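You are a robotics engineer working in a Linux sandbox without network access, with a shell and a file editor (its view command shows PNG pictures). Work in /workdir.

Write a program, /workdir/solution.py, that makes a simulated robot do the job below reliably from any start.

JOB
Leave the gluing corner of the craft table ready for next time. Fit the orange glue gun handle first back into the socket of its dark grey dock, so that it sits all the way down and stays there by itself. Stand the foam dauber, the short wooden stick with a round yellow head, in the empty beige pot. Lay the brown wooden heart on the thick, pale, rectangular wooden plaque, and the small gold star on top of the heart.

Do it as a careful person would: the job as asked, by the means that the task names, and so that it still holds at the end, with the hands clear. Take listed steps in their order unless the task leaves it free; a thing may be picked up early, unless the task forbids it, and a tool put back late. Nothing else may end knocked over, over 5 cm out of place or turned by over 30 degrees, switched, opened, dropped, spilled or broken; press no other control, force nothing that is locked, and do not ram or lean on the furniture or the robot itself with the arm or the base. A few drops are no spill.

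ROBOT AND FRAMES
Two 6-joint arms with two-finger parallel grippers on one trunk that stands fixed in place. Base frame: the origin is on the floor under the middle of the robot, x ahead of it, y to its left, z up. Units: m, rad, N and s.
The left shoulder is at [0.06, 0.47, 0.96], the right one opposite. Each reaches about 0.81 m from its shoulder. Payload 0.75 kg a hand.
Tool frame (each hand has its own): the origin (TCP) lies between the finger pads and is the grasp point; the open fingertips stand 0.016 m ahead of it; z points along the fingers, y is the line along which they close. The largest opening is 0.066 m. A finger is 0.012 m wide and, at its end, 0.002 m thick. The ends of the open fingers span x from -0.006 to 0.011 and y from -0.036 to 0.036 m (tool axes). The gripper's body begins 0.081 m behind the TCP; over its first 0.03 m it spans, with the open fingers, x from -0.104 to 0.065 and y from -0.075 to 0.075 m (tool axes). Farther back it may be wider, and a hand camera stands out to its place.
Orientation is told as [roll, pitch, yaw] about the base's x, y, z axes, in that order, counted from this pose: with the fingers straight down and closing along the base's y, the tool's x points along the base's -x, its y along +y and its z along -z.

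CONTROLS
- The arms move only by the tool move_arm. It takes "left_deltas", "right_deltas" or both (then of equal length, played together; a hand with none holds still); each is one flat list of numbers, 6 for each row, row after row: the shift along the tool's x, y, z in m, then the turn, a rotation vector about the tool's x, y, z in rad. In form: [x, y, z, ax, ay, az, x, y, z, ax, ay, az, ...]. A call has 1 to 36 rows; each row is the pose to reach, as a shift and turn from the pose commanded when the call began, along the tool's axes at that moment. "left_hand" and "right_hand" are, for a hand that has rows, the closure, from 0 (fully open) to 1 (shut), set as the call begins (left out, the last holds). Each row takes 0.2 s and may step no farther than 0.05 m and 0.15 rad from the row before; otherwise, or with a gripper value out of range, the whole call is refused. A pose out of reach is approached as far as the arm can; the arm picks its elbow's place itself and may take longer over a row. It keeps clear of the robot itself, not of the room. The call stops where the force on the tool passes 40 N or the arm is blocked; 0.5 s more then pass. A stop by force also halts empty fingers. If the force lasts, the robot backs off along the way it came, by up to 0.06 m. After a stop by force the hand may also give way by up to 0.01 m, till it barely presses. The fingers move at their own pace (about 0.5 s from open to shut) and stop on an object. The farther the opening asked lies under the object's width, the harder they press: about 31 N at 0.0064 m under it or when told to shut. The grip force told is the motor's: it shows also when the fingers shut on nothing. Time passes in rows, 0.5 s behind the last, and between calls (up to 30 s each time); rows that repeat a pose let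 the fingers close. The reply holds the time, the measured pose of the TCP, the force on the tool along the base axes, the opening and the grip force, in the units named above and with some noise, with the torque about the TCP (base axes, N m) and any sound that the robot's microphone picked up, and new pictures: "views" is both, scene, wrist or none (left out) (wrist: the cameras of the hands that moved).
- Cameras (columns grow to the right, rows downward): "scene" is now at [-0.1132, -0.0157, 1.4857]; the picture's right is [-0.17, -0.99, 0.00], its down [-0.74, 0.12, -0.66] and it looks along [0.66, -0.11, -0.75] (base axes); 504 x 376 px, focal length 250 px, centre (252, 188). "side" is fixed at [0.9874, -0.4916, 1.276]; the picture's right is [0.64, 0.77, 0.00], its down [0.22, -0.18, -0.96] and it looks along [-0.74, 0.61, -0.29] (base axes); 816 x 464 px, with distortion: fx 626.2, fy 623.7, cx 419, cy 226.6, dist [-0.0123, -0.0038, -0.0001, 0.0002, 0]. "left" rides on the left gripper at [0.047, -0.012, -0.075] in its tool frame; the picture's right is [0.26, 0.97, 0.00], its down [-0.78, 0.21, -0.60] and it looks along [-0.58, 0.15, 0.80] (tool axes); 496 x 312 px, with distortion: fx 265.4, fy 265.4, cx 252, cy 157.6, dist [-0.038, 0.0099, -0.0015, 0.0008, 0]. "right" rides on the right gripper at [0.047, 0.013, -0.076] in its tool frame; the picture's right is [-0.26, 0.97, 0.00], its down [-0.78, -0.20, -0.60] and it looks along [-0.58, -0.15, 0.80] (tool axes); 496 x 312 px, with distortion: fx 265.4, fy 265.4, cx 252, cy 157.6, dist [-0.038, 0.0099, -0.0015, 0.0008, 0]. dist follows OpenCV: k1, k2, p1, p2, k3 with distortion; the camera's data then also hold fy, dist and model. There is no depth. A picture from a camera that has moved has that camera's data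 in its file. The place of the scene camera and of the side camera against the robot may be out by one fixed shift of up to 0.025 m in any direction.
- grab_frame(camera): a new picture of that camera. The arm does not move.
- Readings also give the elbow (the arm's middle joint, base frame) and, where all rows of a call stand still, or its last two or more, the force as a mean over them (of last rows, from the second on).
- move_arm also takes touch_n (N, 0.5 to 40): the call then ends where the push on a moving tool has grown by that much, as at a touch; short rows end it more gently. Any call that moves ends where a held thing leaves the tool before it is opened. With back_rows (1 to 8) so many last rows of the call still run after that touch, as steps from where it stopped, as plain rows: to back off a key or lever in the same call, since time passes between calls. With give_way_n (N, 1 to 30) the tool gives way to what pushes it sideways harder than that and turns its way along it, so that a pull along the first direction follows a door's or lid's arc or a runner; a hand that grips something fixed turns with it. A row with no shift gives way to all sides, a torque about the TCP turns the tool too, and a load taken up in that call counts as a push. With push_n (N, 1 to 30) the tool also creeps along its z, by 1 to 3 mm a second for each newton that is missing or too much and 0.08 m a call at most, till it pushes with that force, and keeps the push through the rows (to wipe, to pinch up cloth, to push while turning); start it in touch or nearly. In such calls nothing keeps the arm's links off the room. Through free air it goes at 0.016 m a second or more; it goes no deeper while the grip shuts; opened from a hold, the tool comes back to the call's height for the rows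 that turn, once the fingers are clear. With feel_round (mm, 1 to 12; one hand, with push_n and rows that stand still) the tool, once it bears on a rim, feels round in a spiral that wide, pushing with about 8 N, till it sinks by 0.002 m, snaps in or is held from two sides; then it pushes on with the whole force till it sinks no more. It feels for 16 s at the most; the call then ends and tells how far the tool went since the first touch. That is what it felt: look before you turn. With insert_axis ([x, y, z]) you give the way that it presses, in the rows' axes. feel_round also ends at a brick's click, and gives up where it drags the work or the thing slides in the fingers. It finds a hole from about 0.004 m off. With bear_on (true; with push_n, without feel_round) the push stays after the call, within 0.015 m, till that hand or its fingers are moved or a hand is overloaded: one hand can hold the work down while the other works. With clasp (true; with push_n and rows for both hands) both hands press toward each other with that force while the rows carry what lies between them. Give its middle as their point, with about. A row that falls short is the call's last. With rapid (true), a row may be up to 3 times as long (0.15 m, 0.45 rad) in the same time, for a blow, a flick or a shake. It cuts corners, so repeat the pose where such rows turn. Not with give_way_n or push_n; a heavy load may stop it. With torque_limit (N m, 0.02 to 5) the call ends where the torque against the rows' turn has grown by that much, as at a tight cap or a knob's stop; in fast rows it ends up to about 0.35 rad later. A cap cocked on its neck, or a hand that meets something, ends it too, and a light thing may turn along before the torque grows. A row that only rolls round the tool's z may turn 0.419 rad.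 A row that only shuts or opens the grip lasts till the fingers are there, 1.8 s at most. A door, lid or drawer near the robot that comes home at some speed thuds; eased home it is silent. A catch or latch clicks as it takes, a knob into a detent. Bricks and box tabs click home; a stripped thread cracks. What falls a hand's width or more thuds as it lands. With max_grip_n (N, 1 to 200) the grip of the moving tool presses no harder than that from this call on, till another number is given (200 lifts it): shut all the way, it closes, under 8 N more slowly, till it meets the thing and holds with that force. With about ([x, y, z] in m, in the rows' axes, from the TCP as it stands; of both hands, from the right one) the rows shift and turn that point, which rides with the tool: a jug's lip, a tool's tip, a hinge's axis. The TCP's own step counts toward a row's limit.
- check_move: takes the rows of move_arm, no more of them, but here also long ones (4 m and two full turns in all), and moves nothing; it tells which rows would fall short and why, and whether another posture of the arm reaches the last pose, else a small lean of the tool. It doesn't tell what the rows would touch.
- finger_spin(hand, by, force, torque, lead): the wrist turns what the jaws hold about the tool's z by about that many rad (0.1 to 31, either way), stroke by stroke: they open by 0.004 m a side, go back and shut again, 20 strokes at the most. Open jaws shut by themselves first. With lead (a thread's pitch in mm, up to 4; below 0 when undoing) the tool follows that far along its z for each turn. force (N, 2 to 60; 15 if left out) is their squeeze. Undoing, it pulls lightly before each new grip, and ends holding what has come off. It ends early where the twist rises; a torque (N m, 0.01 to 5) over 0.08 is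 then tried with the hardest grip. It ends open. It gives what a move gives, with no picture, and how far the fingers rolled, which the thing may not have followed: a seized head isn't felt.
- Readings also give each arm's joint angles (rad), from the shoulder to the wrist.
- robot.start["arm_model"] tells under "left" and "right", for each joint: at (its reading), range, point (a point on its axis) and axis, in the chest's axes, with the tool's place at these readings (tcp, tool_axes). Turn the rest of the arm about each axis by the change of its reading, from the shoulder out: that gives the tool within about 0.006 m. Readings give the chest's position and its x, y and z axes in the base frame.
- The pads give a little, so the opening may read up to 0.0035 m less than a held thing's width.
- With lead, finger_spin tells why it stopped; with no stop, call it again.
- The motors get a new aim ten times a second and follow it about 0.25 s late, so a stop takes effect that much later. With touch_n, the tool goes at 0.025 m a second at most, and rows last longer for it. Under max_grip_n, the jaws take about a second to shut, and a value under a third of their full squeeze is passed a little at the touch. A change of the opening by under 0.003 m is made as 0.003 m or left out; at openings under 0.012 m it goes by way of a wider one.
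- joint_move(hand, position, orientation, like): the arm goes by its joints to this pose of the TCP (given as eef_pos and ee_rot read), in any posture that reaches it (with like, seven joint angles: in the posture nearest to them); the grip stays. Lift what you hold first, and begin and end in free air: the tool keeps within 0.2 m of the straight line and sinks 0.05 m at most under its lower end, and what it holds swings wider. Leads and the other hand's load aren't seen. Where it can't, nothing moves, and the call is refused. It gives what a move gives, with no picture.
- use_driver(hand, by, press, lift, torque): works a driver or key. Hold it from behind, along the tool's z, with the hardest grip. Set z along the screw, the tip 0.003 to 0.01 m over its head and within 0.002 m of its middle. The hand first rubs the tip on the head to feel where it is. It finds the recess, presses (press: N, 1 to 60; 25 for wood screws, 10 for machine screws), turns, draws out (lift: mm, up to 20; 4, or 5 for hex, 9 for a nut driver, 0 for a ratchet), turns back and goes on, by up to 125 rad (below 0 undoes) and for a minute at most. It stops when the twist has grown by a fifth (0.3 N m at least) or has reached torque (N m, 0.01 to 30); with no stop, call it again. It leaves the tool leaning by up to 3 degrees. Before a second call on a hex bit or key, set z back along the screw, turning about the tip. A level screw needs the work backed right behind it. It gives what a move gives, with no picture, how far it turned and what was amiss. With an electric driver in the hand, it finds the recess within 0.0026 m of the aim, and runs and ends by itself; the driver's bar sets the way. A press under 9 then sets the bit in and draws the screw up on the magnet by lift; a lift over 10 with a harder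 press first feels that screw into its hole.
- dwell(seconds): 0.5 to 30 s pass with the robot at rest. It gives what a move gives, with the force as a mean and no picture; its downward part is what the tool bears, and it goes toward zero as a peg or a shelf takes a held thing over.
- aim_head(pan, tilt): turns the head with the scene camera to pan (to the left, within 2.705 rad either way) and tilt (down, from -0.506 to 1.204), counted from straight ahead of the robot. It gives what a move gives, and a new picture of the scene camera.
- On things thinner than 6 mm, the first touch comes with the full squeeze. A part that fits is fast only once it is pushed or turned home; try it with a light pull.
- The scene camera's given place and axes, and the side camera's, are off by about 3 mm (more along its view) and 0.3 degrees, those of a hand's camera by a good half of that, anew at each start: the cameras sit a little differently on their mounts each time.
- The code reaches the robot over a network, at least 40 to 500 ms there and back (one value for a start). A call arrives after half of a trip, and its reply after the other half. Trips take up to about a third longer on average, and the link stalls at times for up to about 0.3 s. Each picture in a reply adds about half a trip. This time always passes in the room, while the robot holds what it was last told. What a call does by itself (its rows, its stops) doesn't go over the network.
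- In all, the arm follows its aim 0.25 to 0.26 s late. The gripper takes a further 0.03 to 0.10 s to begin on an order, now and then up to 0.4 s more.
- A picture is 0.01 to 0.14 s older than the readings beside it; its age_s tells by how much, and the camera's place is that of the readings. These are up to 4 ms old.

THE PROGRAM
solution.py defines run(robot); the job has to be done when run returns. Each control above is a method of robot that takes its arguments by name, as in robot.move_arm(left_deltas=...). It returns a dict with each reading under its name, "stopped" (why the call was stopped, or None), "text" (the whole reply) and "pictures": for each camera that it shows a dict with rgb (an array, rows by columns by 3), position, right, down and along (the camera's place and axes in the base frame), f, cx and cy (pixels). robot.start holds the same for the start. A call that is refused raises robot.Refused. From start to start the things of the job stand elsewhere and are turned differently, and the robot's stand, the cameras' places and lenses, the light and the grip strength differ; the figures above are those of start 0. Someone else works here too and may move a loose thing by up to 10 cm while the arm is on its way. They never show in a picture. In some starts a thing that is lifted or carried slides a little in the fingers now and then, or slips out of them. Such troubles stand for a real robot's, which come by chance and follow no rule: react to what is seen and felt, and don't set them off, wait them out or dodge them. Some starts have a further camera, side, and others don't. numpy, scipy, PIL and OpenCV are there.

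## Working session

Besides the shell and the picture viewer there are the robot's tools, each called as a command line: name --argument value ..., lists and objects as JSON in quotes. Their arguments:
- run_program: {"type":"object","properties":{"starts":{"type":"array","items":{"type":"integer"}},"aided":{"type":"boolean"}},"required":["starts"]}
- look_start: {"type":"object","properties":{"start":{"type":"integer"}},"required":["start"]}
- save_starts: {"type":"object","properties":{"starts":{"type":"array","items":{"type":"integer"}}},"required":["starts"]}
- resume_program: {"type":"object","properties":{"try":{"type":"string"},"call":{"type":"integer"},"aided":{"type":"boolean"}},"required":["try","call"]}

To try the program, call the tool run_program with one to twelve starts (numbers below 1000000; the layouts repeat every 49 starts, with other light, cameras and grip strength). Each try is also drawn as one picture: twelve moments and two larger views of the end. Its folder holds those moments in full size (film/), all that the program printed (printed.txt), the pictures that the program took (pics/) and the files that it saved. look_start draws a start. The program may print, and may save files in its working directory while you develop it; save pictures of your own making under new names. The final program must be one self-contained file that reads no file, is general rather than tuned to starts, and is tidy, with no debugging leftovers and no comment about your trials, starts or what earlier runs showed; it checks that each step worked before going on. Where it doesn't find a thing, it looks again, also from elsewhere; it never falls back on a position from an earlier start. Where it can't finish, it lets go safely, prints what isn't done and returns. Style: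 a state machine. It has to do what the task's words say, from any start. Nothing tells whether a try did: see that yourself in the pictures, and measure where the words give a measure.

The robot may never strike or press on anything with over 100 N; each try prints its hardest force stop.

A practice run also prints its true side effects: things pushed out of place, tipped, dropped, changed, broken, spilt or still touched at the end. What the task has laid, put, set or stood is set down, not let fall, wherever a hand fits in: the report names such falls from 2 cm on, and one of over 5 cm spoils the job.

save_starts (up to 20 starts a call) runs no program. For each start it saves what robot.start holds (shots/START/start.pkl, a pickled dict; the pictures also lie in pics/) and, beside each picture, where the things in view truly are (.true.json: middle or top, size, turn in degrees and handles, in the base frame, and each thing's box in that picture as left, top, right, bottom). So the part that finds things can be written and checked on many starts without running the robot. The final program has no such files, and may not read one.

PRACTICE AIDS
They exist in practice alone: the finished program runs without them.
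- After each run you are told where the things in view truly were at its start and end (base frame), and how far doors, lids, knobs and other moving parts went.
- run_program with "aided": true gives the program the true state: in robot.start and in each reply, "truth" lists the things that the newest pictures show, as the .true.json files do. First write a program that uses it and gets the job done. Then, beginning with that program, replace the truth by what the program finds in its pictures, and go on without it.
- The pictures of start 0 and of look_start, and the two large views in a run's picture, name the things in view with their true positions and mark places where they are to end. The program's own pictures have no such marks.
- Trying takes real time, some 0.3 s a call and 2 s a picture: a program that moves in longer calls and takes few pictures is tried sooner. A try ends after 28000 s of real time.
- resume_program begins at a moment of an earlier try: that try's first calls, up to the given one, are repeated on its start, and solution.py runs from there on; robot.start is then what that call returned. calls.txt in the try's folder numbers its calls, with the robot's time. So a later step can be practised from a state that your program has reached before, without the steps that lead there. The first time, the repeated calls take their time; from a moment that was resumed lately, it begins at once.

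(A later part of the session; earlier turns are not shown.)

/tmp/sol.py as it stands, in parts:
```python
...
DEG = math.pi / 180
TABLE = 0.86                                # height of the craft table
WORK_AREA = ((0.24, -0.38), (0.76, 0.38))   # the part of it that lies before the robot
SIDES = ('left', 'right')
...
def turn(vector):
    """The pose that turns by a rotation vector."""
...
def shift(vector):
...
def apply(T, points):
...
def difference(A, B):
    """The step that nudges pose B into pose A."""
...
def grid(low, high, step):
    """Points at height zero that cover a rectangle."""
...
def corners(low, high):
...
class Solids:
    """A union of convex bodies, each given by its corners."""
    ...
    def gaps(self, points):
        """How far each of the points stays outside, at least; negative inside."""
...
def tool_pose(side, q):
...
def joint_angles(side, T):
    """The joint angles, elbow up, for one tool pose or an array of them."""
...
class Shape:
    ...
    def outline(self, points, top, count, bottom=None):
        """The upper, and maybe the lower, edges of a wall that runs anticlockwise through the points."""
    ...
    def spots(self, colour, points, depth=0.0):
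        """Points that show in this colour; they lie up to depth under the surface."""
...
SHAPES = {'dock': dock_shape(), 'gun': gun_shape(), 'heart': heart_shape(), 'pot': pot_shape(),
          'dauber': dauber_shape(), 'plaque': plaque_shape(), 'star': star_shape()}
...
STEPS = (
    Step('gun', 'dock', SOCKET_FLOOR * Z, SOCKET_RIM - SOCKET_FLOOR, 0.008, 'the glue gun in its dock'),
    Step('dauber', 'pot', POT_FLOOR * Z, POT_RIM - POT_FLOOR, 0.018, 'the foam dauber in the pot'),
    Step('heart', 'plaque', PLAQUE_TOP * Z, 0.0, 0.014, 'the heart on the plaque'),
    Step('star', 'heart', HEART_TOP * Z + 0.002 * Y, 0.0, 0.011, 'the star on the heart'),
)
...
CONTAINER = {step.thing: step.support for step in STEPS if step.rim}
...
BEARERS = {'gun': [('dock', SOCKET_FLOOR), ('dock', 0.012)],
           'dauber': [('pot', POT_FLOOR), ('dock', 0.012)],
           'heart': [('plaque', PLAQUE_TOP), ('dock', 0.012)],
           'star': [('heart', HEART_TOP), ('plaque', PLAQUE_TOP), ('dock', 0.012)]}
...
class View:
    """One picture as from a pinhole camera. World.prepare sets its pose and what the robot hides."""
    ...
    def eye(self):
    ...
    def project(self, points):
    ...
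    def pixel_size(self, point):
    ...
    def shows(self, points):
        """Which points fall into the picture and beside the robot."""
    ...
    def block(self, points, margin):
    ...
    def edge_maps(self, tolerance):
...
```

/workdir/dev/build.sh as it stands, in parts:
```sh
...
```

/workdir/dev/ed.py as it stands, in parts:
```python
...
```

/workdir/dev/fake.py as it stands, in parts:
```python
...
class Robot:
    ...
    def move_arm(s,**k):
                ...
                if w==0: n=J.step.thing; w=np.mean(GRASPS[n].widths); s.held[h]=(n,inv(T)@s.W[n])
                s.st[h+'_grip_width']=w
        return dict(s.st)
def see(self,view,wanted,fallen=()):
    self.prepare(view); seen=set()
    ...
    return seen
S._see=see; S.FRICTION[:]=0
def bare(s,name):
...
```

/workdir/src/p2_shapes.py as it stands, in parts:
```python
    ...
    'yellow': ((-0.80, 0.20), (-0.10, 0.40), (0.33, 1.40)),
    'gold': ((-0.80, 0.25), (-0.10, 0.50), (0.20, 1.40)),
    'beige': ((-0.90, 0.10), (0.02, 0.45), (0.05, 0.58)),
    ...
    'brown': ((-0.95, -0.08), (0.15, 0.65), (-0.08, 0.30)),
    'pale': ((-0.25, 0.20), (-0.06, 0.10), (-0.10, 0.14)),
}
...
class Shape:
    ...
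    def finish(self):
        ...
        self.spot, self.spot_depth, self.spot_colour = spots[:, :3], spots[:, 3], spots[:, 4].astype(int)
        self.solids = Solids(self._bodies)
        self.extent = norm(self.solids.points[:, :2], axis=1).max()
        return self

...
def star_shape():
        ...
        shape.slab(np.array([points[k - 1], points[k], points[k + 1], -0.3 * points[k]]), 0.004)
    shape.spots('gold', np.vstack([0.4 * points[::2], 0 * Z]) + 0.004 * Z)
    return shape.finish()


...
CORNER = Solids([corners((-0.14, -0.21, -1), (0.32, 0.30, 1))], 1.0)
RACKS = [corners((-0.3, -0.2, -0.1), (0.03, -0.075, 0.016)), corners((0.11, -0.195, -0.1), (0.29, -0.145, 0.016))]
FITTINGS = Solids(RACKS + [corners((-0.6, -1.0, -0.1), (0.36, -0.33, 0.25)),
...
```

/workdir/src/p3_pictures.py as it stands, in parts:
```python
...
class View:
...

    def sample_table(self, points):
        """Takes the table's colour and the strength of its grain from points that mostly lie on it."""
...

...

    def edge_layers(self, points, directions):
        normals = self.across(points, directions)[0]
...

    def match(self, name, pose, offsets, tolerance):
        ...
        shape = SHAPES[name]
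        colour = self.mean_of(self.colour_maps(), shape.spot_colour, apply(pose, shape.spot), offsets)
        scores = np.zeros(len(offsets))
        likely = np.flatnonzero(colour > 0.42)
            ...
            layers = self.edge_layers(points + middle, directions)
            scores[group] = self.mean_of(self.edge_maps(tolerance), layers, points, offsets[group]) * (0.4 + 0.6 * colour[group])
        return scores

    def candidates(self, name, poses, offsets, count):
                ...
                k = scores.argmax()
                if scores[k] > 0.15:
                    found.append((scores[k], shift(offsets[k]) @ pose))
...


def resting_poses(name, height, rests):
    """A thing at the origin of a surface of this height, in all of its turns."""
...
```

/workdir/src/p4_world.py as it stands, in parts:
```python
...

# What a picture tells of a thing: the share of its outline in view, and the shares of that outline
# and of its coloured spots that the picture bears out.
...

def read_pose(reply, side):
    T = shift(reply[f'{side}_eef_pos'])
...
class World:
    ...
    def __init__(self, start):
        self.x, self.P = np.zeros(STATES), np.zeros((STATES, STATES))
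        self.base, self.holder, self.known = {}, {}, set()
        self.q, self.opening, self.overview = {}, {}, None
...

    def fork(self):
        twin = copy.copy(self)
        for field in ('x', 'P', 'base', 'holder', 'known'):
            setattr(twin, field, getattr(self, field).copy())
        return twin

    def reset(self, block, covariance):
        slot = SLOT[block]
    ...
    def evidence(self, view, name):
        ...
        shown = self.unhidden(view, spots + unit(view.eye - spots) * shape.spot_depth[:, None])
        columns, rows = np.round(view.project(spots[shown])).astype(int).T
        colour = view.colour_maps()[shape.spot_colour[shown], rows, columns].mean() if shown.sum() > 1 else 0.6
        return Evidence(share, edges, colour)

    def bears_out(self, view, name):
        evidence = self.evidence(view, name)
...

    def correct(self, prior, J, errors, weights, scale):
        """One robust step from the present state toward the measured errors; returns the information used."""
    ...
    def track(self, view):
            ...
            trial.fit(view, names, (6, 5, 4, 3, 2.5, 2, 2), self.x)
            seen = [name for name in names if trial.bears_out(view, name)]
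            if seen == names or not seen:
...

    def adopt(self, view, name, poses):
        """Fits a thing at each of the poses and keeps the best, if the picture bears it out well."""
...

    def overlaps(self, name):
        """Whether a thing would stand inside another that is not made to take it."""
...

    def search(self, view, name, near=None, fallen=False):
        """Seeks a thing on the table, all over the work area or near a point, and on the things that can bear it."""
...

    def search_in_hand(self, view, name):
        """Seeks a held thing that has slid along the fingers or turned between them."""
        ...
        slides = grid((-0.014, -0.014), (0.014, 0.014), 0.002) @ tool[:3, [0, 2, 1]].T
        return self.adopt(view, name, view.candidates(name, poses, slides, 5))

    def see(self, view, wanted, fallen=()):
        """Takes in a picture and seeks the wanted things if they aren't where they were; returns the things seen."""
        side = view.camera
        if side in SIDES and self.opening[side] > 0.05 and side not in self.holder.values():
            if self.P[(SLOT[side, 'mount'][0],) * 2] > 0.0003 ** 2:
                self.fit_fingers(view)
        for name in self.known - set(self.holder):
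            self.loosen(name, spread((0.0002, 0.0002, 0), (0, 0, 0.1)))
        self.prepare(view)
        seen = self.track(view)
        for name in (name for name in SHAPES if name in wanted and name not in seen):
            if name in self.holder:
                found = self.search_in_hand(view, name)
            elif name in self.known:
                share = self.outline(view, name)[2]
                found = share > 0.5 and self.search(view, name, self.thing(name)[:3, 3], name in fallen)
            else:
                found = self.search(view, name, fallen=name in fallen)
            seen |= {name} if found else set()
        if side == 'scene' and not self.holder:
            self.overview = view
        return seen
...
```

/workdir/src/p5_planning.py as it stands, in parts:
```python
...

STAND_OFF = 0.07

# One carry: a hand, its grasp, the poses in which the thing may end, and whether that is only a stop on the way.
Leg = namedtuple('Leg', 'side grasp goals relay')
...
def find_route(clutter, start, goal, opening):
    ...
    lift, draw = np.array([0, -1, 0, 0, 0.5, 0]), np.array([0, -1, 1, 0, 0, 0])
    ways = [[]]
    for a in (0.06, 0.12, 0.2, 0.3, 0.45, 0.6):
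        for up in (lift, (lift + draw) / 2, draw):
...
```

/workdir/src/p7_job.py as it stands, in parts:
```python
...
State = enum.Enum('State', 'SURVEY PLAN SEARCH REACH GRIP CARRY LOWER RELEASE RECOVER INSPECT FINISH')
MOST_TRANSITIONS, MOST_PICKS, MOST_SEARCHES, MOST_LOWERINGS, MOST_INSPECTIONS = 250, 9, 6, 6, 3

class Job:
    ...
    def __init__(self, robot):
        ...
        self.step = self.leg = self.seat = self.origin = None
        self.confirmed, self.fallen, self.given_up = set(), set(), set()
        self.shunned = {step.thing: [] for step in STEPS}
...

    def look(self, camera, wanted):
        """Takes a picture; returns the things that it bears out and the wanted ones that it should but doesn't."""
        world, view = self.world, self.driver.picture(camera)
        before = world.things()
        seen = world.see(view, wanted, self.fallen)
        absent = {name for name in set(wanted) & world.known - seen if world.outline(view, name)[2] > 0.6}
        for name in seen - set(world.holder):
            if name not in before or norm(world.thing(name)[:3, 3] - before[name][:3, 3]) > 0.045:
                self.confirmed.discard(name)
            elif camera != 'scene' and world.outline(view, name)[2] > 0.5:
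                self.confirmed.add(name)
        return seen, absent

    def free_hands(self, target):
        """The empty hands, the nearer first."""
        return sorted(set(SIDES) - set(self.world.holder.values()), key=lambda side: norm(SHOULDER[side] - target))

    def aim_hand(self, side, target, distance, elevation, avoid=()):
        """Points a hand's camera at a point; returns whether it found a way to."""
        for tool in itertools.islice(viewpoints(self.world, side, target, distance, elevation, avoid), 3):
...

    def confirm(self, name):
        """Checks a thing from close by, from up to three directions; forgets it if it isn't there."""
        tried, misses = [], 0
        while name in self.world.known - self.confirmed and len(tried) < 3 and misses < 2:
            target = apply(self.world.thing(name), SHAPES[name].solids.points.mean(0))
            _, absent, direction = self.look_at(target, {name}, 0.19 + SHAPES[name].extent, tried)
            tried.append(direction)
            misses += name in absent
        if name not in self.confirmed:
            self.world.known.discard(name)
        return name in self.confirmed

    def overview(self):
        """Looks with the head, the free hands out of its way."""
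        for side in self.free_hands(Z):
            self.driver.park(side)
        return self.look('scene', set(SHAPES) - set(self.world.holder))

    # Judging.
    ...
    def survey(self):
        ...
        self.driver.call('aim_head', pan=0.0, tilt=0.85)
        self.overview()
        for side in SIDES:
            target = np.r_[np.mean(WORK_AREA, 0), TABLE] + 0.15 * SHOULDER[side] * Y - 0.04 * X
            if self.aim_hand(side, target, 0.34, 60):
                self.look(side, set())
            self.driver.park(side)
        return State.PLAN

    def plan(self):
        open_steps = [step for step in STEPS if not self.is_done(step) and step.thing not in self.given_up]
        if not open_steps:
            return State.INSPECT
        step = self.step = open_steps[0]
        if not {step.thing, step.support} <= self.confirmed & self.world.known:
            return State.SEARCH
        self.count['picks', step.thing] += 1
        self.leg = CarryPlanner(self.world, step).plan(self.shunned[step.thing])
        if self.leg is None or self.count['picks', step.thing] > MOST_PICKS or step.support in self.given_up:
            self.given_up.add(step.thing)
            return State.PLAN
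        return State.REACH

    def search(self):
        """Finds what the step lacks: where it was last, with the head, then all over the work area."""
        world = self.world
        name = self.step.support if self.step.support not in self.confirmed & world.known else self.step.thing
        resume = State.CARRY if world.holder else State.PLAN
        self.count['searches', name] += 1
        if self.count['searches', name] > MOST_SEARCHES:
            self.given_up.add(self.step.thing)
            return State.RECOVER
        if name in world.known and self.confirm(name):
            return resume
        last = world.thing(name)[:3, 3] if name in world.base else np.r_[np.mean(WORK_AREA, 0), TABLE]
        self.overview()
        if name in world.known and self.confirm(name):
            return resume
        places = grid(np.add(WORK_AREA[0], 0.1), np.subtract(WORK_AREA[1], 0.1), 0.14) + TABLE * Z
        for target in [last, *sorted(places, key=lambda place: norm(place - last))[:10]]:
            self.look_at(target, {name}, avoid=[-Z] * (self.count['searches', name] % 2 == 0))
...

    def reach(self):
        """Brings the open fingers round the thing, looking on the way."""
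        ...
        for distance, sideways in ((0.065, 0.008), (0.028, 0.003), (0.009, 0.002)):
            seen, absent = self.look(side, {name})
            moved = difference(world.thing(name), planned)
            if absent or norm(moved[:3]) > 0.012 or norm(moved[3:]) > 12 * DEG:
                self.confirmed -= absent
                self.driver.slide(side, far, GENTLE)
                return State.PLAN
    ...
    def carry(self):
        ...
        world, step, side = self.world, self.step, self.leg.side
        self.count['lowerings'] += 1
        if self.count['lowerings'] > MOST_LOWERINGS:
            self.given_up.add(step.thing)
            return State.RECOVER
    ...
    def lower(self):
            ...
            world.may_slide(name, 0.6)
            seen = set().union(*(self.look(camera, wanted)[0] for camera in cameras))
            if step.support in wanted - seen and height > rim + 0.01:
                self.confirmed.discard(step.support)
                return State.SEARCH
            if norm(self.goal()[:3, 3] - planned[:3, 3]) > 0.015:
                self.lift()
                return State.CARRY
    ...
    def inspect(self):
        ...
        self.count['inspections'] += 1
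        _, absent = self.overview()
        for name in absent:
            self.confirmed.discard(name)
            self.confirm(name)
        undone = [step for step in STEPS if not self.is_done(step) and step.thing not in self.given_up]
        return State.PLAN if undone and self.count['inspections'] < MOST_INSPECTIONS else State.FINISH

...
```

View /tmp/v.png

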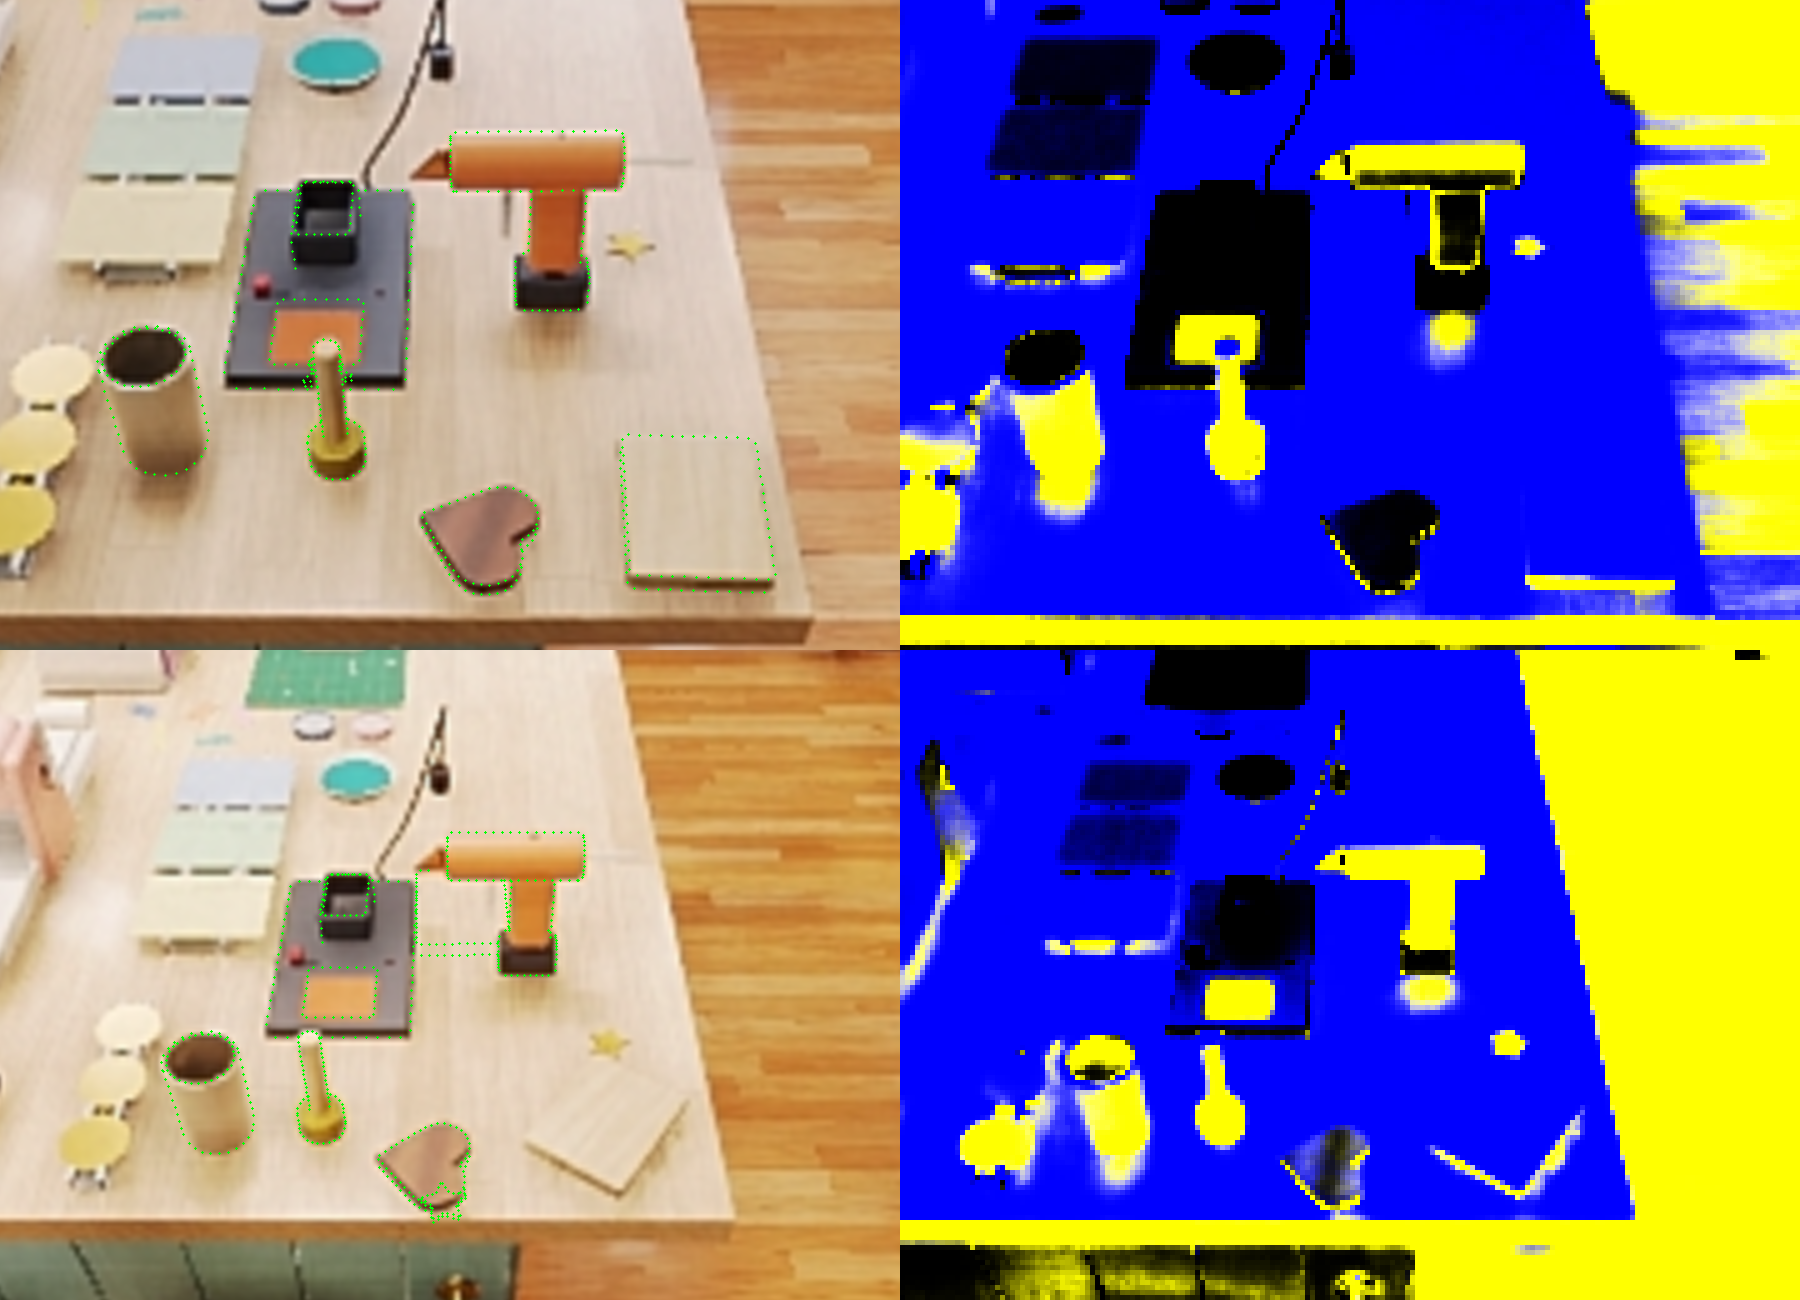

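```bash
cd /workdir/dev; python - <<'E'
from ed import *
ed(2,"    'pale': (","    'plain': ((-1.60, 0.30), (-0.25, 0.65), (-0.45, 0.16)),\n    'pale': (",
"    shape.spots('gold', np.vstack([0.4 * points[::2], 0 * Z]) + 0.004 * Z)\n","    shape.spots('gold', np.vstack([0.35 * points[::2], 0 * Z]) + 0.004 * Z)\n    shape.spots('plain', 2.2 * points[1::2] + 0.004 * Z)\n",
"        self.solids = Solids(self._bodies)\n","        self.solids = Solids(self._bodies)\n        self.height = self.solids.corners[:, 2].max()\n")
ed(3,"""        colour = self.mean_of(self.colour_maps(), shape.spot_colour, apply(pose, shape.spot), offsets)
""","""        colour = self.colour_fit(apply(pose, shape.spot), shape.spot_colour, offsets)
""","    def edge_layers(self",'''    def colour_fit(self, spots, colours, offsets):
        """For each offset: how well the spots, shifted by it, show all of their colours."""
        fits = [self.mean_of(self.colour_maps(), colour, spots[colours == colour], offsets) for colour in set(colours)]
        return np.prod(fits, 0) ** (1 / len(fits))

    def edge_layers(self''',
"    def sample_table(self",'''    def fork(self):
        """A copy in which more can be blocked."""
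        twin = copy.copy(self)
        twin.blocked, twin._maps = self.blocked.copy(), {}
        return twin

    def sample_table(self''')
ed(4,"""        columns, rows = np.round(view.project(spots[shown])).astype(int).T
        colour = view.colour_maps()[shape.spot_colour[shown], rows, columns].mean() if shown.sum() > 1 else 0.6
""","""        shown &= np.bincount(shape.spot_colour, shown)[shape.spot_colour] > 1
        colour = view.colour_fit(spots[shown], shape.spot_colour[shown], np.zeros((1, 3)))[0] if shown.any() else 0.6
""")
cut(4,"    def adopt(self","    def overlaps",'''    def trials(self, view, name, poses):
        """The states that result from fitting a thing at each of the poses, with scores, if they are plausible."""
        for pose in poses:
            trial = self.fork()
            if name in self.holder:
                trial.hold(name, self.holder[name], inv(self.tool(self.holder[name])) @ pose)
            else:
                trial.put(name, pose, NEWLY_FOUND)
            reach = np.clip(0.004 / view.pixel_size(pose[:3, 3]), 2, 8)
            trial.fit(view, [name], np.linspace(reach, 2, 6))
            evidence = trial.evidence(view, name)
            view.pose = self.camera(view, self.x)
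            if evidence.share > (0.2 if name in self.holder else 0.5) and evidence.colour > 0.5 and not trial.overlaps(name):
                yield evidence.edges * (0.7 + 0.3 * evidence.colour), trial

    def adopt(self, view, name, trials):
        """Goes over to the best of the trials, if the picture bears it out well."""
        score, trial = max(trials, key=lambda option: option[0], default=(0, None))
        if score > EDGES_NEEDED[name][1]:
            vars(self).update(vars(trial))
            view.pose = self.camera(view, self.x)
        return score > EDGES_NEEDED[name][1]

''')
cut(4,"    def search(self","    def search_in_hand",'''    def unexplained(self, view, name, bearer):
        """The view without the edges of the other things, and without all of those that would cover a flat one."""
        view = view.fork()
        for other in self.known - {name}:
            T, shape = self.thing(other), SHAPES[other]
            if SHAPES[name].height < 0.02 and other != bearer and BEARERS.get(other, [[None]])[0][0] != name:
                for frame in shape.solids.frames:
                    view.block(apply(T, frame), 1.5)
            elif bearer != CONTAINER.get(name, '') or other != bearer:
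                points, directions, _ = self.outline(view, other)
                for point, direction in zip(points, directions):
                    view.block(apply(T, point + np.outer((-0.004, 0, 0.004), direction)), 1.5)
        return view

    def search(self, view, name, near=None, fallen=False):
        """Seeks a thing on the table, all over its corner or near a point, and on the things that can bear it."""
        shape, places = SHAPES[name], grid(*WORK_AREA, 0.004) + TABLE * Z
        if name != 'dock':
            places = self.table_points(0.003 if name == 'star' else 0.004, 0.008)
        if near is not None:
            places = places[norm(places[:, :2] - near[:2], axis=1) < 0.15]
        places = places[view.shows(places + shape.height / 2 * Z)] - TABLE * Z
        surfaces = [(None, TABLE, places)]
        for other, height in BEARERS.get(name, ()):
            if other in self.known and other not in self.holder:
                T = self.thing(other)
                below = apply(inv(T), places + (T[2, 3] + height - 0.002) * Z)
                surfaces.append((other, T[2, 3] + height, places[SHAPES[other].solids.gaps(below) < 0]))
        trials = []
        for bearer, height, places in surfaces:
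            if len(places):
                rest_of_view = self.unexplained(view, name, bearer)
                for rest in shape.rests[:None if fallen else 1]:
                    poses = rest_of_view.candidates(name, resting_poses(name, height, rest), places, 3 if bearer else 7)
                    trials += self.trials(rest_of_view, name, poses)
        return self.adopt(view, name, trials)

''')
ed(4,"self.adopt(view, name, view.candidates(name, poses, slides, 5))","self.adopt(view, name, self.trials(view, name, view.candidates(name, poses, slides, 5)))")
cut(3,"def resting_poses",None,'''def resting_poses(name, height, rest):
    """A thing that rests this way at the origin of a surface of this height, in all of its turns."""
    shape = SHAPES[name]
    period = 2 * math.pi if rest[2, 2] < 0.9 else 2 * math.pi / shape.symmetry if shape.symmetry else 0.01
    yaws = np.linspace(0, period, math.ceil(period * max(shape.extent, 0.03) / 0.006), endpoint=False)
    return [shift(height * Z) @ turn(yaw * Z) @ rest for yaw in yaws]


''')
E
cat vis1.py; cat > /tmp/a.py <<'E'
import sys; sys.path.insert(0,'/workdir/dev')
from rep import *
for run,st in (('006',0),('009_start1',1),('009_start7',7)):
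    S=sees(events(run)); s=S[4]; w=world(s['before']); v=View('scene',s['pic']); t=time.time(); seen=w.see(v,s['wanted']); W=load(st)[1]
    print(run,'%.1fs'%(time.time()-t),len(seen),{k:(err(k,w.thing(k),W[k]).round().tolist(),np.round(w.evidence(v,k)[1:],2).tolist()) for k in ('plaque','star','gun') if k in w.known})
E
python /tmp/a.py
```

```text
import sys; sys.path.insert(0,'/workdir/dev')
from draw import *
ims=[]
for s in map(int,sys.argv[1:]) if sys.argv[1:] else range(40):
    d,W=load(s); w=World(d); t0=time.time()
    for c in('scene','left','right'):
        if c!='scene' and abs(d[c+'_eef_pos'][1])>.4: continue
        v=View(c,d['pictures'][c]); seen=w.see(v,set(SHAPES)); o='%2d %-5s'%(s,c)
        for k in SHAPES:
            if k not in w.known: o+='|%-20s'%(k[:3]+' -'); continue
            e=err(k,w.thing(k),W[k]); e[:2]-=err('dock',w.thing('dock'),W['dock'])[:2] if 'dock' in w.known and k!='dock' else 0; ev=w.evidence(v,k)
            o+='|%-20s'%('%s%s%.0f,%.0f %d %d %d'%(k[:3],' ' if k in seen else '?',np.hypot(*e[:2]),e[3],*(np.array(ev)*99)))
        print(o,'%.0fs'%(time.time()-t0),flush=True)
        if len(ims)<6: ims.append(draw(w,v,1.3,text='%d %s'%(s,c)))
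montage(ims,3,'/workdir/pics/a3.png')
006 10.2s 7 {'plaque': ([-0.0, -2.0, -0.0, -0.0], [0.71, 1.0]), 'star': ([-2.0, 2.0, 0.0, 1.0], [0.88, 1.0]), 'gun': ([2.0, -1.0, -0.0, 1.0], [0.81, 0.91])}
009_start1 9.1s 7 {'plaque': ([-6.0, -1.0, -0.0, 0.0], [0.71, 1.0]), 'star': ([-8.0, 1.0, 0.0, 1.0], [0.79, 1.0]), 'gun': ([-5.0, -2.0, -0.0, 1.0], [0.85, 0.79])}
009_start7 7.6s 7 {'plaque': ([0.0, 10.0, -0.0, 1.0], [0.69, 1.0]), 'star': ([120.0, 367.0, 0.0, -26.0], [0.67, 0.88]), 'gun': ([3.0, 10.0, 0.0, -2.0], [0.85, 0.69])}
```

```bash
cd /workdir; cat > /tmp/a.py <<'E'
import sys; sys.path.insert(0,'/workdir/dev')
from rep import *
for run,st in (('009_start7',7),('009_start1',1)):
    S=sees(events(run)); s=S[4]; w=world(s['before']); v=View('scene',s['pic']); seen=w.see(v,s['wanted']-{'star'}); W=load(st)[1]
    u=w.unexplained(v,'star',None); P=w.table_points(.003,.008)-TABLE*Z
    C=u.candidates('star',resting_poses('star',TABLE,np.eye(4)),P,12); sh=SHAPES['star']
    for T in C: print((T[:2,3]*1000).round(),'%.2f'%u.match('star',T,np.zeros((1,3)),1)[0],'%.2f'%u.colour_fit(apply(T,sh.spot),sh.spot_colour,np.zeros((1,3)))[0],[round(t[0],2) for t in w.trials(u,'star',[T])])
    print(W['star'][:2,3])
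E
python /tmp/a.py
```

```text
[531. -47.] 0.22 0.85 [np.float64(0.42)]
[519. -47.] 0.19 0.78 [np.float64(0.42)]
[582. 241.] 0.19 0.53 [np.float64(0.65)]
[ 312. -110.] 0.17 0.43 [np.float64(0.5)]
[525. -62.] 0.17 0.79 [np.float64(0.42)]
[522. -59.] 0.17 0.82 [np.float64(0.37)]
[582. 274.] 0.17 0.51 [np.float64(0.36)]
[531. -62.] 0.16 0.84 [np.float64(0.43)]
[582. 247.] 0.16 0.50 [np.float64(0.51)]
[531. -38.] 0.16 0.82 [np.float64(0.35)]
[522. -50.] 0.15 0.88 [np.float64(0.37)]
[ 0.473 -0.126]
[378. 175.] 0.24 0.82 [np.float64(0.41)]
[576. 244.] 0.24 0.60 []
[ 615. -122.] 0.24 1.00 [np.float64(0.79)]
[372. 187.] 0.24 0.80 [np.float64(0.47)]
[576. 196.] 0.23 0.63 [np.float64(0.58)]
[576. 220.] 0.23 0.53 []
[369. 178.] 0.23 0.82 [np.float64(0.42)]
[576. 214.] 0.23 0.63 []
[576. 244.] 0.23 0.70 []
[519. -62.] 0.22 0.93 [np.float64(0.58)]
[576. 211.] 0.22 0.48 []
[576. 262.] 0.21 0.62 [np.float64(0.48)]
[ 0.625 -0.122]
```

```bash
cd /workdir/dev; python - <<'E'
from ed import *
ed(3,"            scores[group] = self.mean_of(self.edge_maps(tolerance), layers, points, offsets[group]) * (0.4 + 0.6 * colour[group])",
"            edges = self.mean_of(self.edge_maps(tolerance), layers, points, offsets[group])\n            scores[group] = (0.15 + edges) * colour[group] ** (2 if name == 'star' else 0.7)",
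"if scores[k] > 0.15:","if scores[k] > 0.2:")
ed(2,"(-0.10, 0.50), (0.20, 1.40))","(-0.10, 0.50), (0.23, 1.40))","(0.03, -0.075, 0.016)","(0.045, -0.075, 0.016)")
cut(4,"# What a picture tells","def read_pose",'''
class Evidence(namedtuple('Evidence', 'share edges colour')):
    """The share of a thing's outline in view, and the shares of that and of its colours that a picture bears out."""

    @property
    def score(self):
        return self.edges * (0.55 + 0.45 * self.colour)


# Under the first score a thing is gone; over the second it is seen; over the third it is accepted at a new place.
SCORES = {'dock': (0.25, 0.40, 0.52), 'gun': (0.22, 0.38, 0.52), 'heart': (0.25, 0.42, 0.56), 'pot': (0.25, 0.42, 0.52),
          'dauber': (0.25, 0.42, 0.52), 'plaque': (0.20, 0.35, 0.48), 'star': (0.20, 0.36, 0.50)}


''')
cut(4,"    def bears_out","    def correct",'''    def is_gone(self, view, name):
        evidence = self.evidence(view, name)
        return evidence.share > 0.4 and evidence.score < SCORES[name][0]

''')
ed(4,"if trial.bears_out(view, name)]","if trial.evidence(view, name).score > SCORES[name][1]]",
"yield evidence.edges * (0.7 + 0.3 * evidence.colour), trial","yield evidence.score, trial","evidence.colour > 0.5 and","evidence.colour > 0.45 and")
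cut(4,"    def adopt(self","    def overlaps",'''    def adopt(self, view, name, trials):
        """Goes over to the best of the trials, if the picture bears it out well, and better than the old place."""
        score, trial = max(trials, key=lambda option: option[0], default=(0, None))
        needed = max(SCORES[name][2], self.evidence(view, name).score + 0.15 if name in self.known else 0)
        if score > needed:
            vars(self).update(vars(trial))
            view.pose = self.camera(view, self.x)
        return score > needed

''')
cut(4,"    def see(self","        if side == 'scene' and not",'''    def see(self, view, wanted, fallen=()):
        """Takes in a picture; returns the things seen. Wanted things, and those that are gone, are sought in it."""
        side = view.camera
        if side in SIDES and self.opening[side] > 0.05 and side not in self.holder.values():
            if self.P[(SLOT[side, 'mount'][0],) * 2] > 0.0003 ** 2:
                self.fit_fingers(view)
        for name in self.known - set(self.holder):
            self.loosen(name, spread((0.0002, 0.0002, 0), (0, 0, 0.1)))
        self.prepare(view)
        seen = self.track(view)
        for name in [name for name in SHAPES if name not in seen]:
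            if name in self.holder:
                found = name in wanted and self.search_in_hand(view, name)
            elif name in self.known:
                doubtful = self.outline(view, name)[2] > 0.3 if name in wanted else self.is_gone(view, name)
                near = self.thing(name)[:3, 3] if name in self.confirmed else None
                found = doubtful and self.search(view, name, near, name in fallen)
            else:
                found = name in wanted and self.search(view, name, fallen=name in fallen)
            seen |= {name} if found else set()
''')
ed(4,"self.base, self.holder, self.known = {}, {}, set()","self.base, self.holder, self.known, self.confirmed = {}, {}, set(), set()")
s=open('/workdir/src/p7_job.py').read()
s=s.replace("self.confirmed, self.fallen, self.given_up = set(), set(), set()","self.fallen, self.given_up = set(), set()").replace("self.confirmed","self.world.confirmed")
open('/workdir/src/p7_job.py','w').write(s)
ed(7,"absent = {name for name in set(wanted) & world.known - seen if world.outline(view, name)[2] > 0.6}","absent = {name for name in world.known - seen if world.is_gone(view, name)}",
"                self.look(side, set())\n","                self.look(side, set(SHAPES))\n",
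"if absent or norm(moved[:3])","if name in absent or norm(moved[:3])","self.world.confirmed -= absent\n                self.driver.slide(side, far","world.confirmed -= absent\n                self.driver.slide(side, far")
E
grep -n "confirmed" /workdir/src/p7_job.py | cut -c1-170
```

```text
39:                self.world.confirmed.discard(name)
41:                self.world.confirmed.add(name)
69:        while name in self.world.known - self.world.confirmed and len(tried) < 3 and misses < 2:
74:        if name not in self.world.confirmed:
76:        return name in self.world.confirmed
127:        if not {step.thing, step.support} <= self.world.confirmed & self.world.known:
139:        name = self.step.support if self.step.support not in self.world.confirmed & world.known else self.step.thing
169:                world.confirmed -= absent
237:                self.world.confirmed.discard(step.support)
266:        self.world.confirmed.discard(name)
295:        self.world.confirmed -= {self.step.thing} if self.step else set()
320:            self.world.confirmed.discard(name)
```

```bash
cd /workdir/dev; python - <<'E'
from ed import *
cut(7,"    def look(self","    def free_hands",'''    def look(self, camera, wanted):
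        """Takes a picture; returns the things that it bears out, and those that have moved or are gone.

        A flat thing shows too faintly to be called gone unless it is looked for.
        """
        world, view = self.world, self.driver.picture(camera)
        before = world.things()
        seen = world.see(view, wanted, self.fallen)
        changed = {name for name in world.known - seen - set(world.holder)
                   if (name in wanted or SHAPES[name].height > 0.03) and world.is_gone(view, name)}
        for name in seen - set(world.holder):
            if name not in before or norm(world.thing(name)[:3, 3] - before[name][:3, 3]) > 0.025:
                changed.add(name)
            elif camera != 'scene' and world.outline(view, name)[2] > 0.5:
                world.confirmed.add(name)
        world.confirmed -= changed
        return seen, changed

''')
cut(7,"    def confirm(self","    def overview",'''    def confirm(self, name):
        """Checks a thing from close by, from up to three directions; forgets it if it isn't there."""
        world, tried, misses = self.world, [], 0
        while name in world.known - world.confirmed and len(tried) < 3 and misses < 2:
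            target = apply(world.thing(name), SHAPES[name].solids.points.mean(0))
            seen, changed, direction = self.look_at(target, {name}, 0.19 + SHAPES[name].extent, tried)
            tried.append(direction)
            misses += name in changed - seen
        if name not in world.confirmed:
            world.known.discard(name)
        return name in world.confirmed

    def missing(self):
        """The things whose places aren't sure, and that are still worth seeking."""
        sure = self.world.known & self.world.confirmed | set(self.world.holder)
        return [name for name in SHAPES if name not in sure and self.count['searches', name] < MOST_SEARCHES]

''')
cut(7,"    def plan(self","    def reach(self",'''    def plan(self):
        if self.missing():
            return State.SEARCH
        open_steps = [step for step in STEPS if not self.is_done(step) and step.thing not in self.given_up]
        if not open_steps:
            return State.INSPECT
        step = self.step = open_steps[0]
        self.count['picks', step.thing] += 1
        possible = {step.thing, step.support} <= self.world.known and step.support not in self.given_up
        self.leg = CarryPlanner(self.world, step).plan(self.shunned[step.thing]) if possible else None
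        if self.leg is None or self.count['picks', step.thing] > MOST_PICKS:
            self.given_up.add(step.thing)
            return State.PLAN
        return State.REACH

    def search(self):
        """Finds a missing thing: where it was last, with the head, then all over the table's corner."""
        world, name = self.world, self.missing()[0]
        self.count['searches', name] += 1
        last = world.thing(name)[:3, 3] if name in world.base else np.r_[np.mean(WORK_AREA, 0), TABLE]
        if not self.confirm(name):
            self.overview()
            places = sorted(world.table_points(0.13, 0.0), key=lambda place: norm(place - last))
            for target in [last, *places[:10]]:
                if self.confirm(name):
                    break
                self.look_at(target, {name}, avoid=[-Z] * (self.count['searches', name] % 2 == 0))
        self.count['searches', name] += 0 if self.confirm(name) else 2
        return State.CARRY if world.holder else State.PLAN

''')
ed(7,"""            seen, absent = self.look(side, {name})
            moved = difference(world.thing(name), planned)
            if name in absent or norm(moved[:3]) > 0.012 or norm(moved[3:]) > 12 * DEG:
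                world.confirmed -= absent
""","""            changed = self.look(side, {name})[1]
            moved = difference(world.thing(name), planned)
            if changed or norm(moved[:3]) > 0.012 or norm(moved[3:]) > 12 * DEG:
""","""        self.count['lowerings'] += 1
        if self.count['lowerings'] > MOST_LOWERINGS:
""","""        if self.missing():
            return State.SEARCH
        self.count['lowerings'] += 1
        if self.count['lowerings'] > MOST_LOWERINGS or step.support not in world.known:
""","""            seen = set().union(*(self.look(camera, wanted)[0] for camera in cameras))
            if step.support in wanted - seen and height > rim + 0.01:
                self.world.confirmed.discard(step.support)
                return State.SEARCH
            if norm(self.goal()[:3, 3] - planned[:3, 3]) > 0.015:
""","""            for camera in cameras:
                self.look(camera, wanted)
            if self.missing() or norm(self.goal()[:3, 3] - planned[:3, 3]) > 0.015:
""","""        _, absent = self.overview()
        for name in absent:
            self.world.confirmed.discard(name)
            self.confirm(name)
        undone = [step for step in STEPS if not self.is_done(step) and step.thing not in self.given_up]
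        return State.PLAN if undone and""","""        self.overview()
        undone = [step for step in STEPS if not self.is_done(step) and step.thing not in self.given_up]
        return State.PLAN if (undone or self.missing()) and""","= 250, 9, 6, 6, 3","= 250, 9, 8, 6, 3")
s=open('/workdir/src/p7_job.py').read().replace("        self.world.confirmed.discard(name)\n        self.driver.set_f","        world.confirmed.discard(name)\n        self.driver.set_f").replace("self.world.confirmed -= {self.step","world.confirmed -= {self.step"); open('/workdir/src/p7_job.py','w').write(s)
ed(5,"""    ways = [[]]
""","""    ends = [tool_pose(clutter.side, q) for q in (start, goal)]
    rises = [max(SAFE_HEIGHT - clutter.height(q, opening), 0) for q in (start, goal)]
    raised = [joint_angles(clutter.side, shift(rise * Z) @ T) for rise, T in zip(rises, ends) if rise > 0.01]
    ways = [raised, []] if norm(ends[0][:2, 3] - ends[1][:2, 3]) > 0.05 else [[]]
""","STAND_OFF = 0.07\n","STAND_OFF = 0.07\nSAFE_HEIGHT = 0.11   # at which hand and load pass over things that may have been moved unseen\n")
ed('fake.py',"S.FRICTION[:]=0","S.Lag.at=lambda s,h:0*h",
"""                s.st[h+'_grip_width']=w
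""","""                s.st[h+'_grip_width']=w
            if 'views' in k: return s.grab_frame('scene' if k['views']=='scene' else h)
""")
E
cd ..; dev/build.sh; timeout 500 python dev/fake.py 0 1 3 7 2>&1 | tail
```

```text
1932 solution.py
The gluing corner is ready.
0 calls 157 pics 63 robot 276s cpu 22s
The gluing corner is ready.
1 calls 158 pics 63 robot 270s cpu 16s
The gluing corner is ready.
3 calls 133 pics 52 robot 229s cpu 6s
The gluing corner is ready.
7 calls 157 pics 63 robot 277s cpu 17s
```

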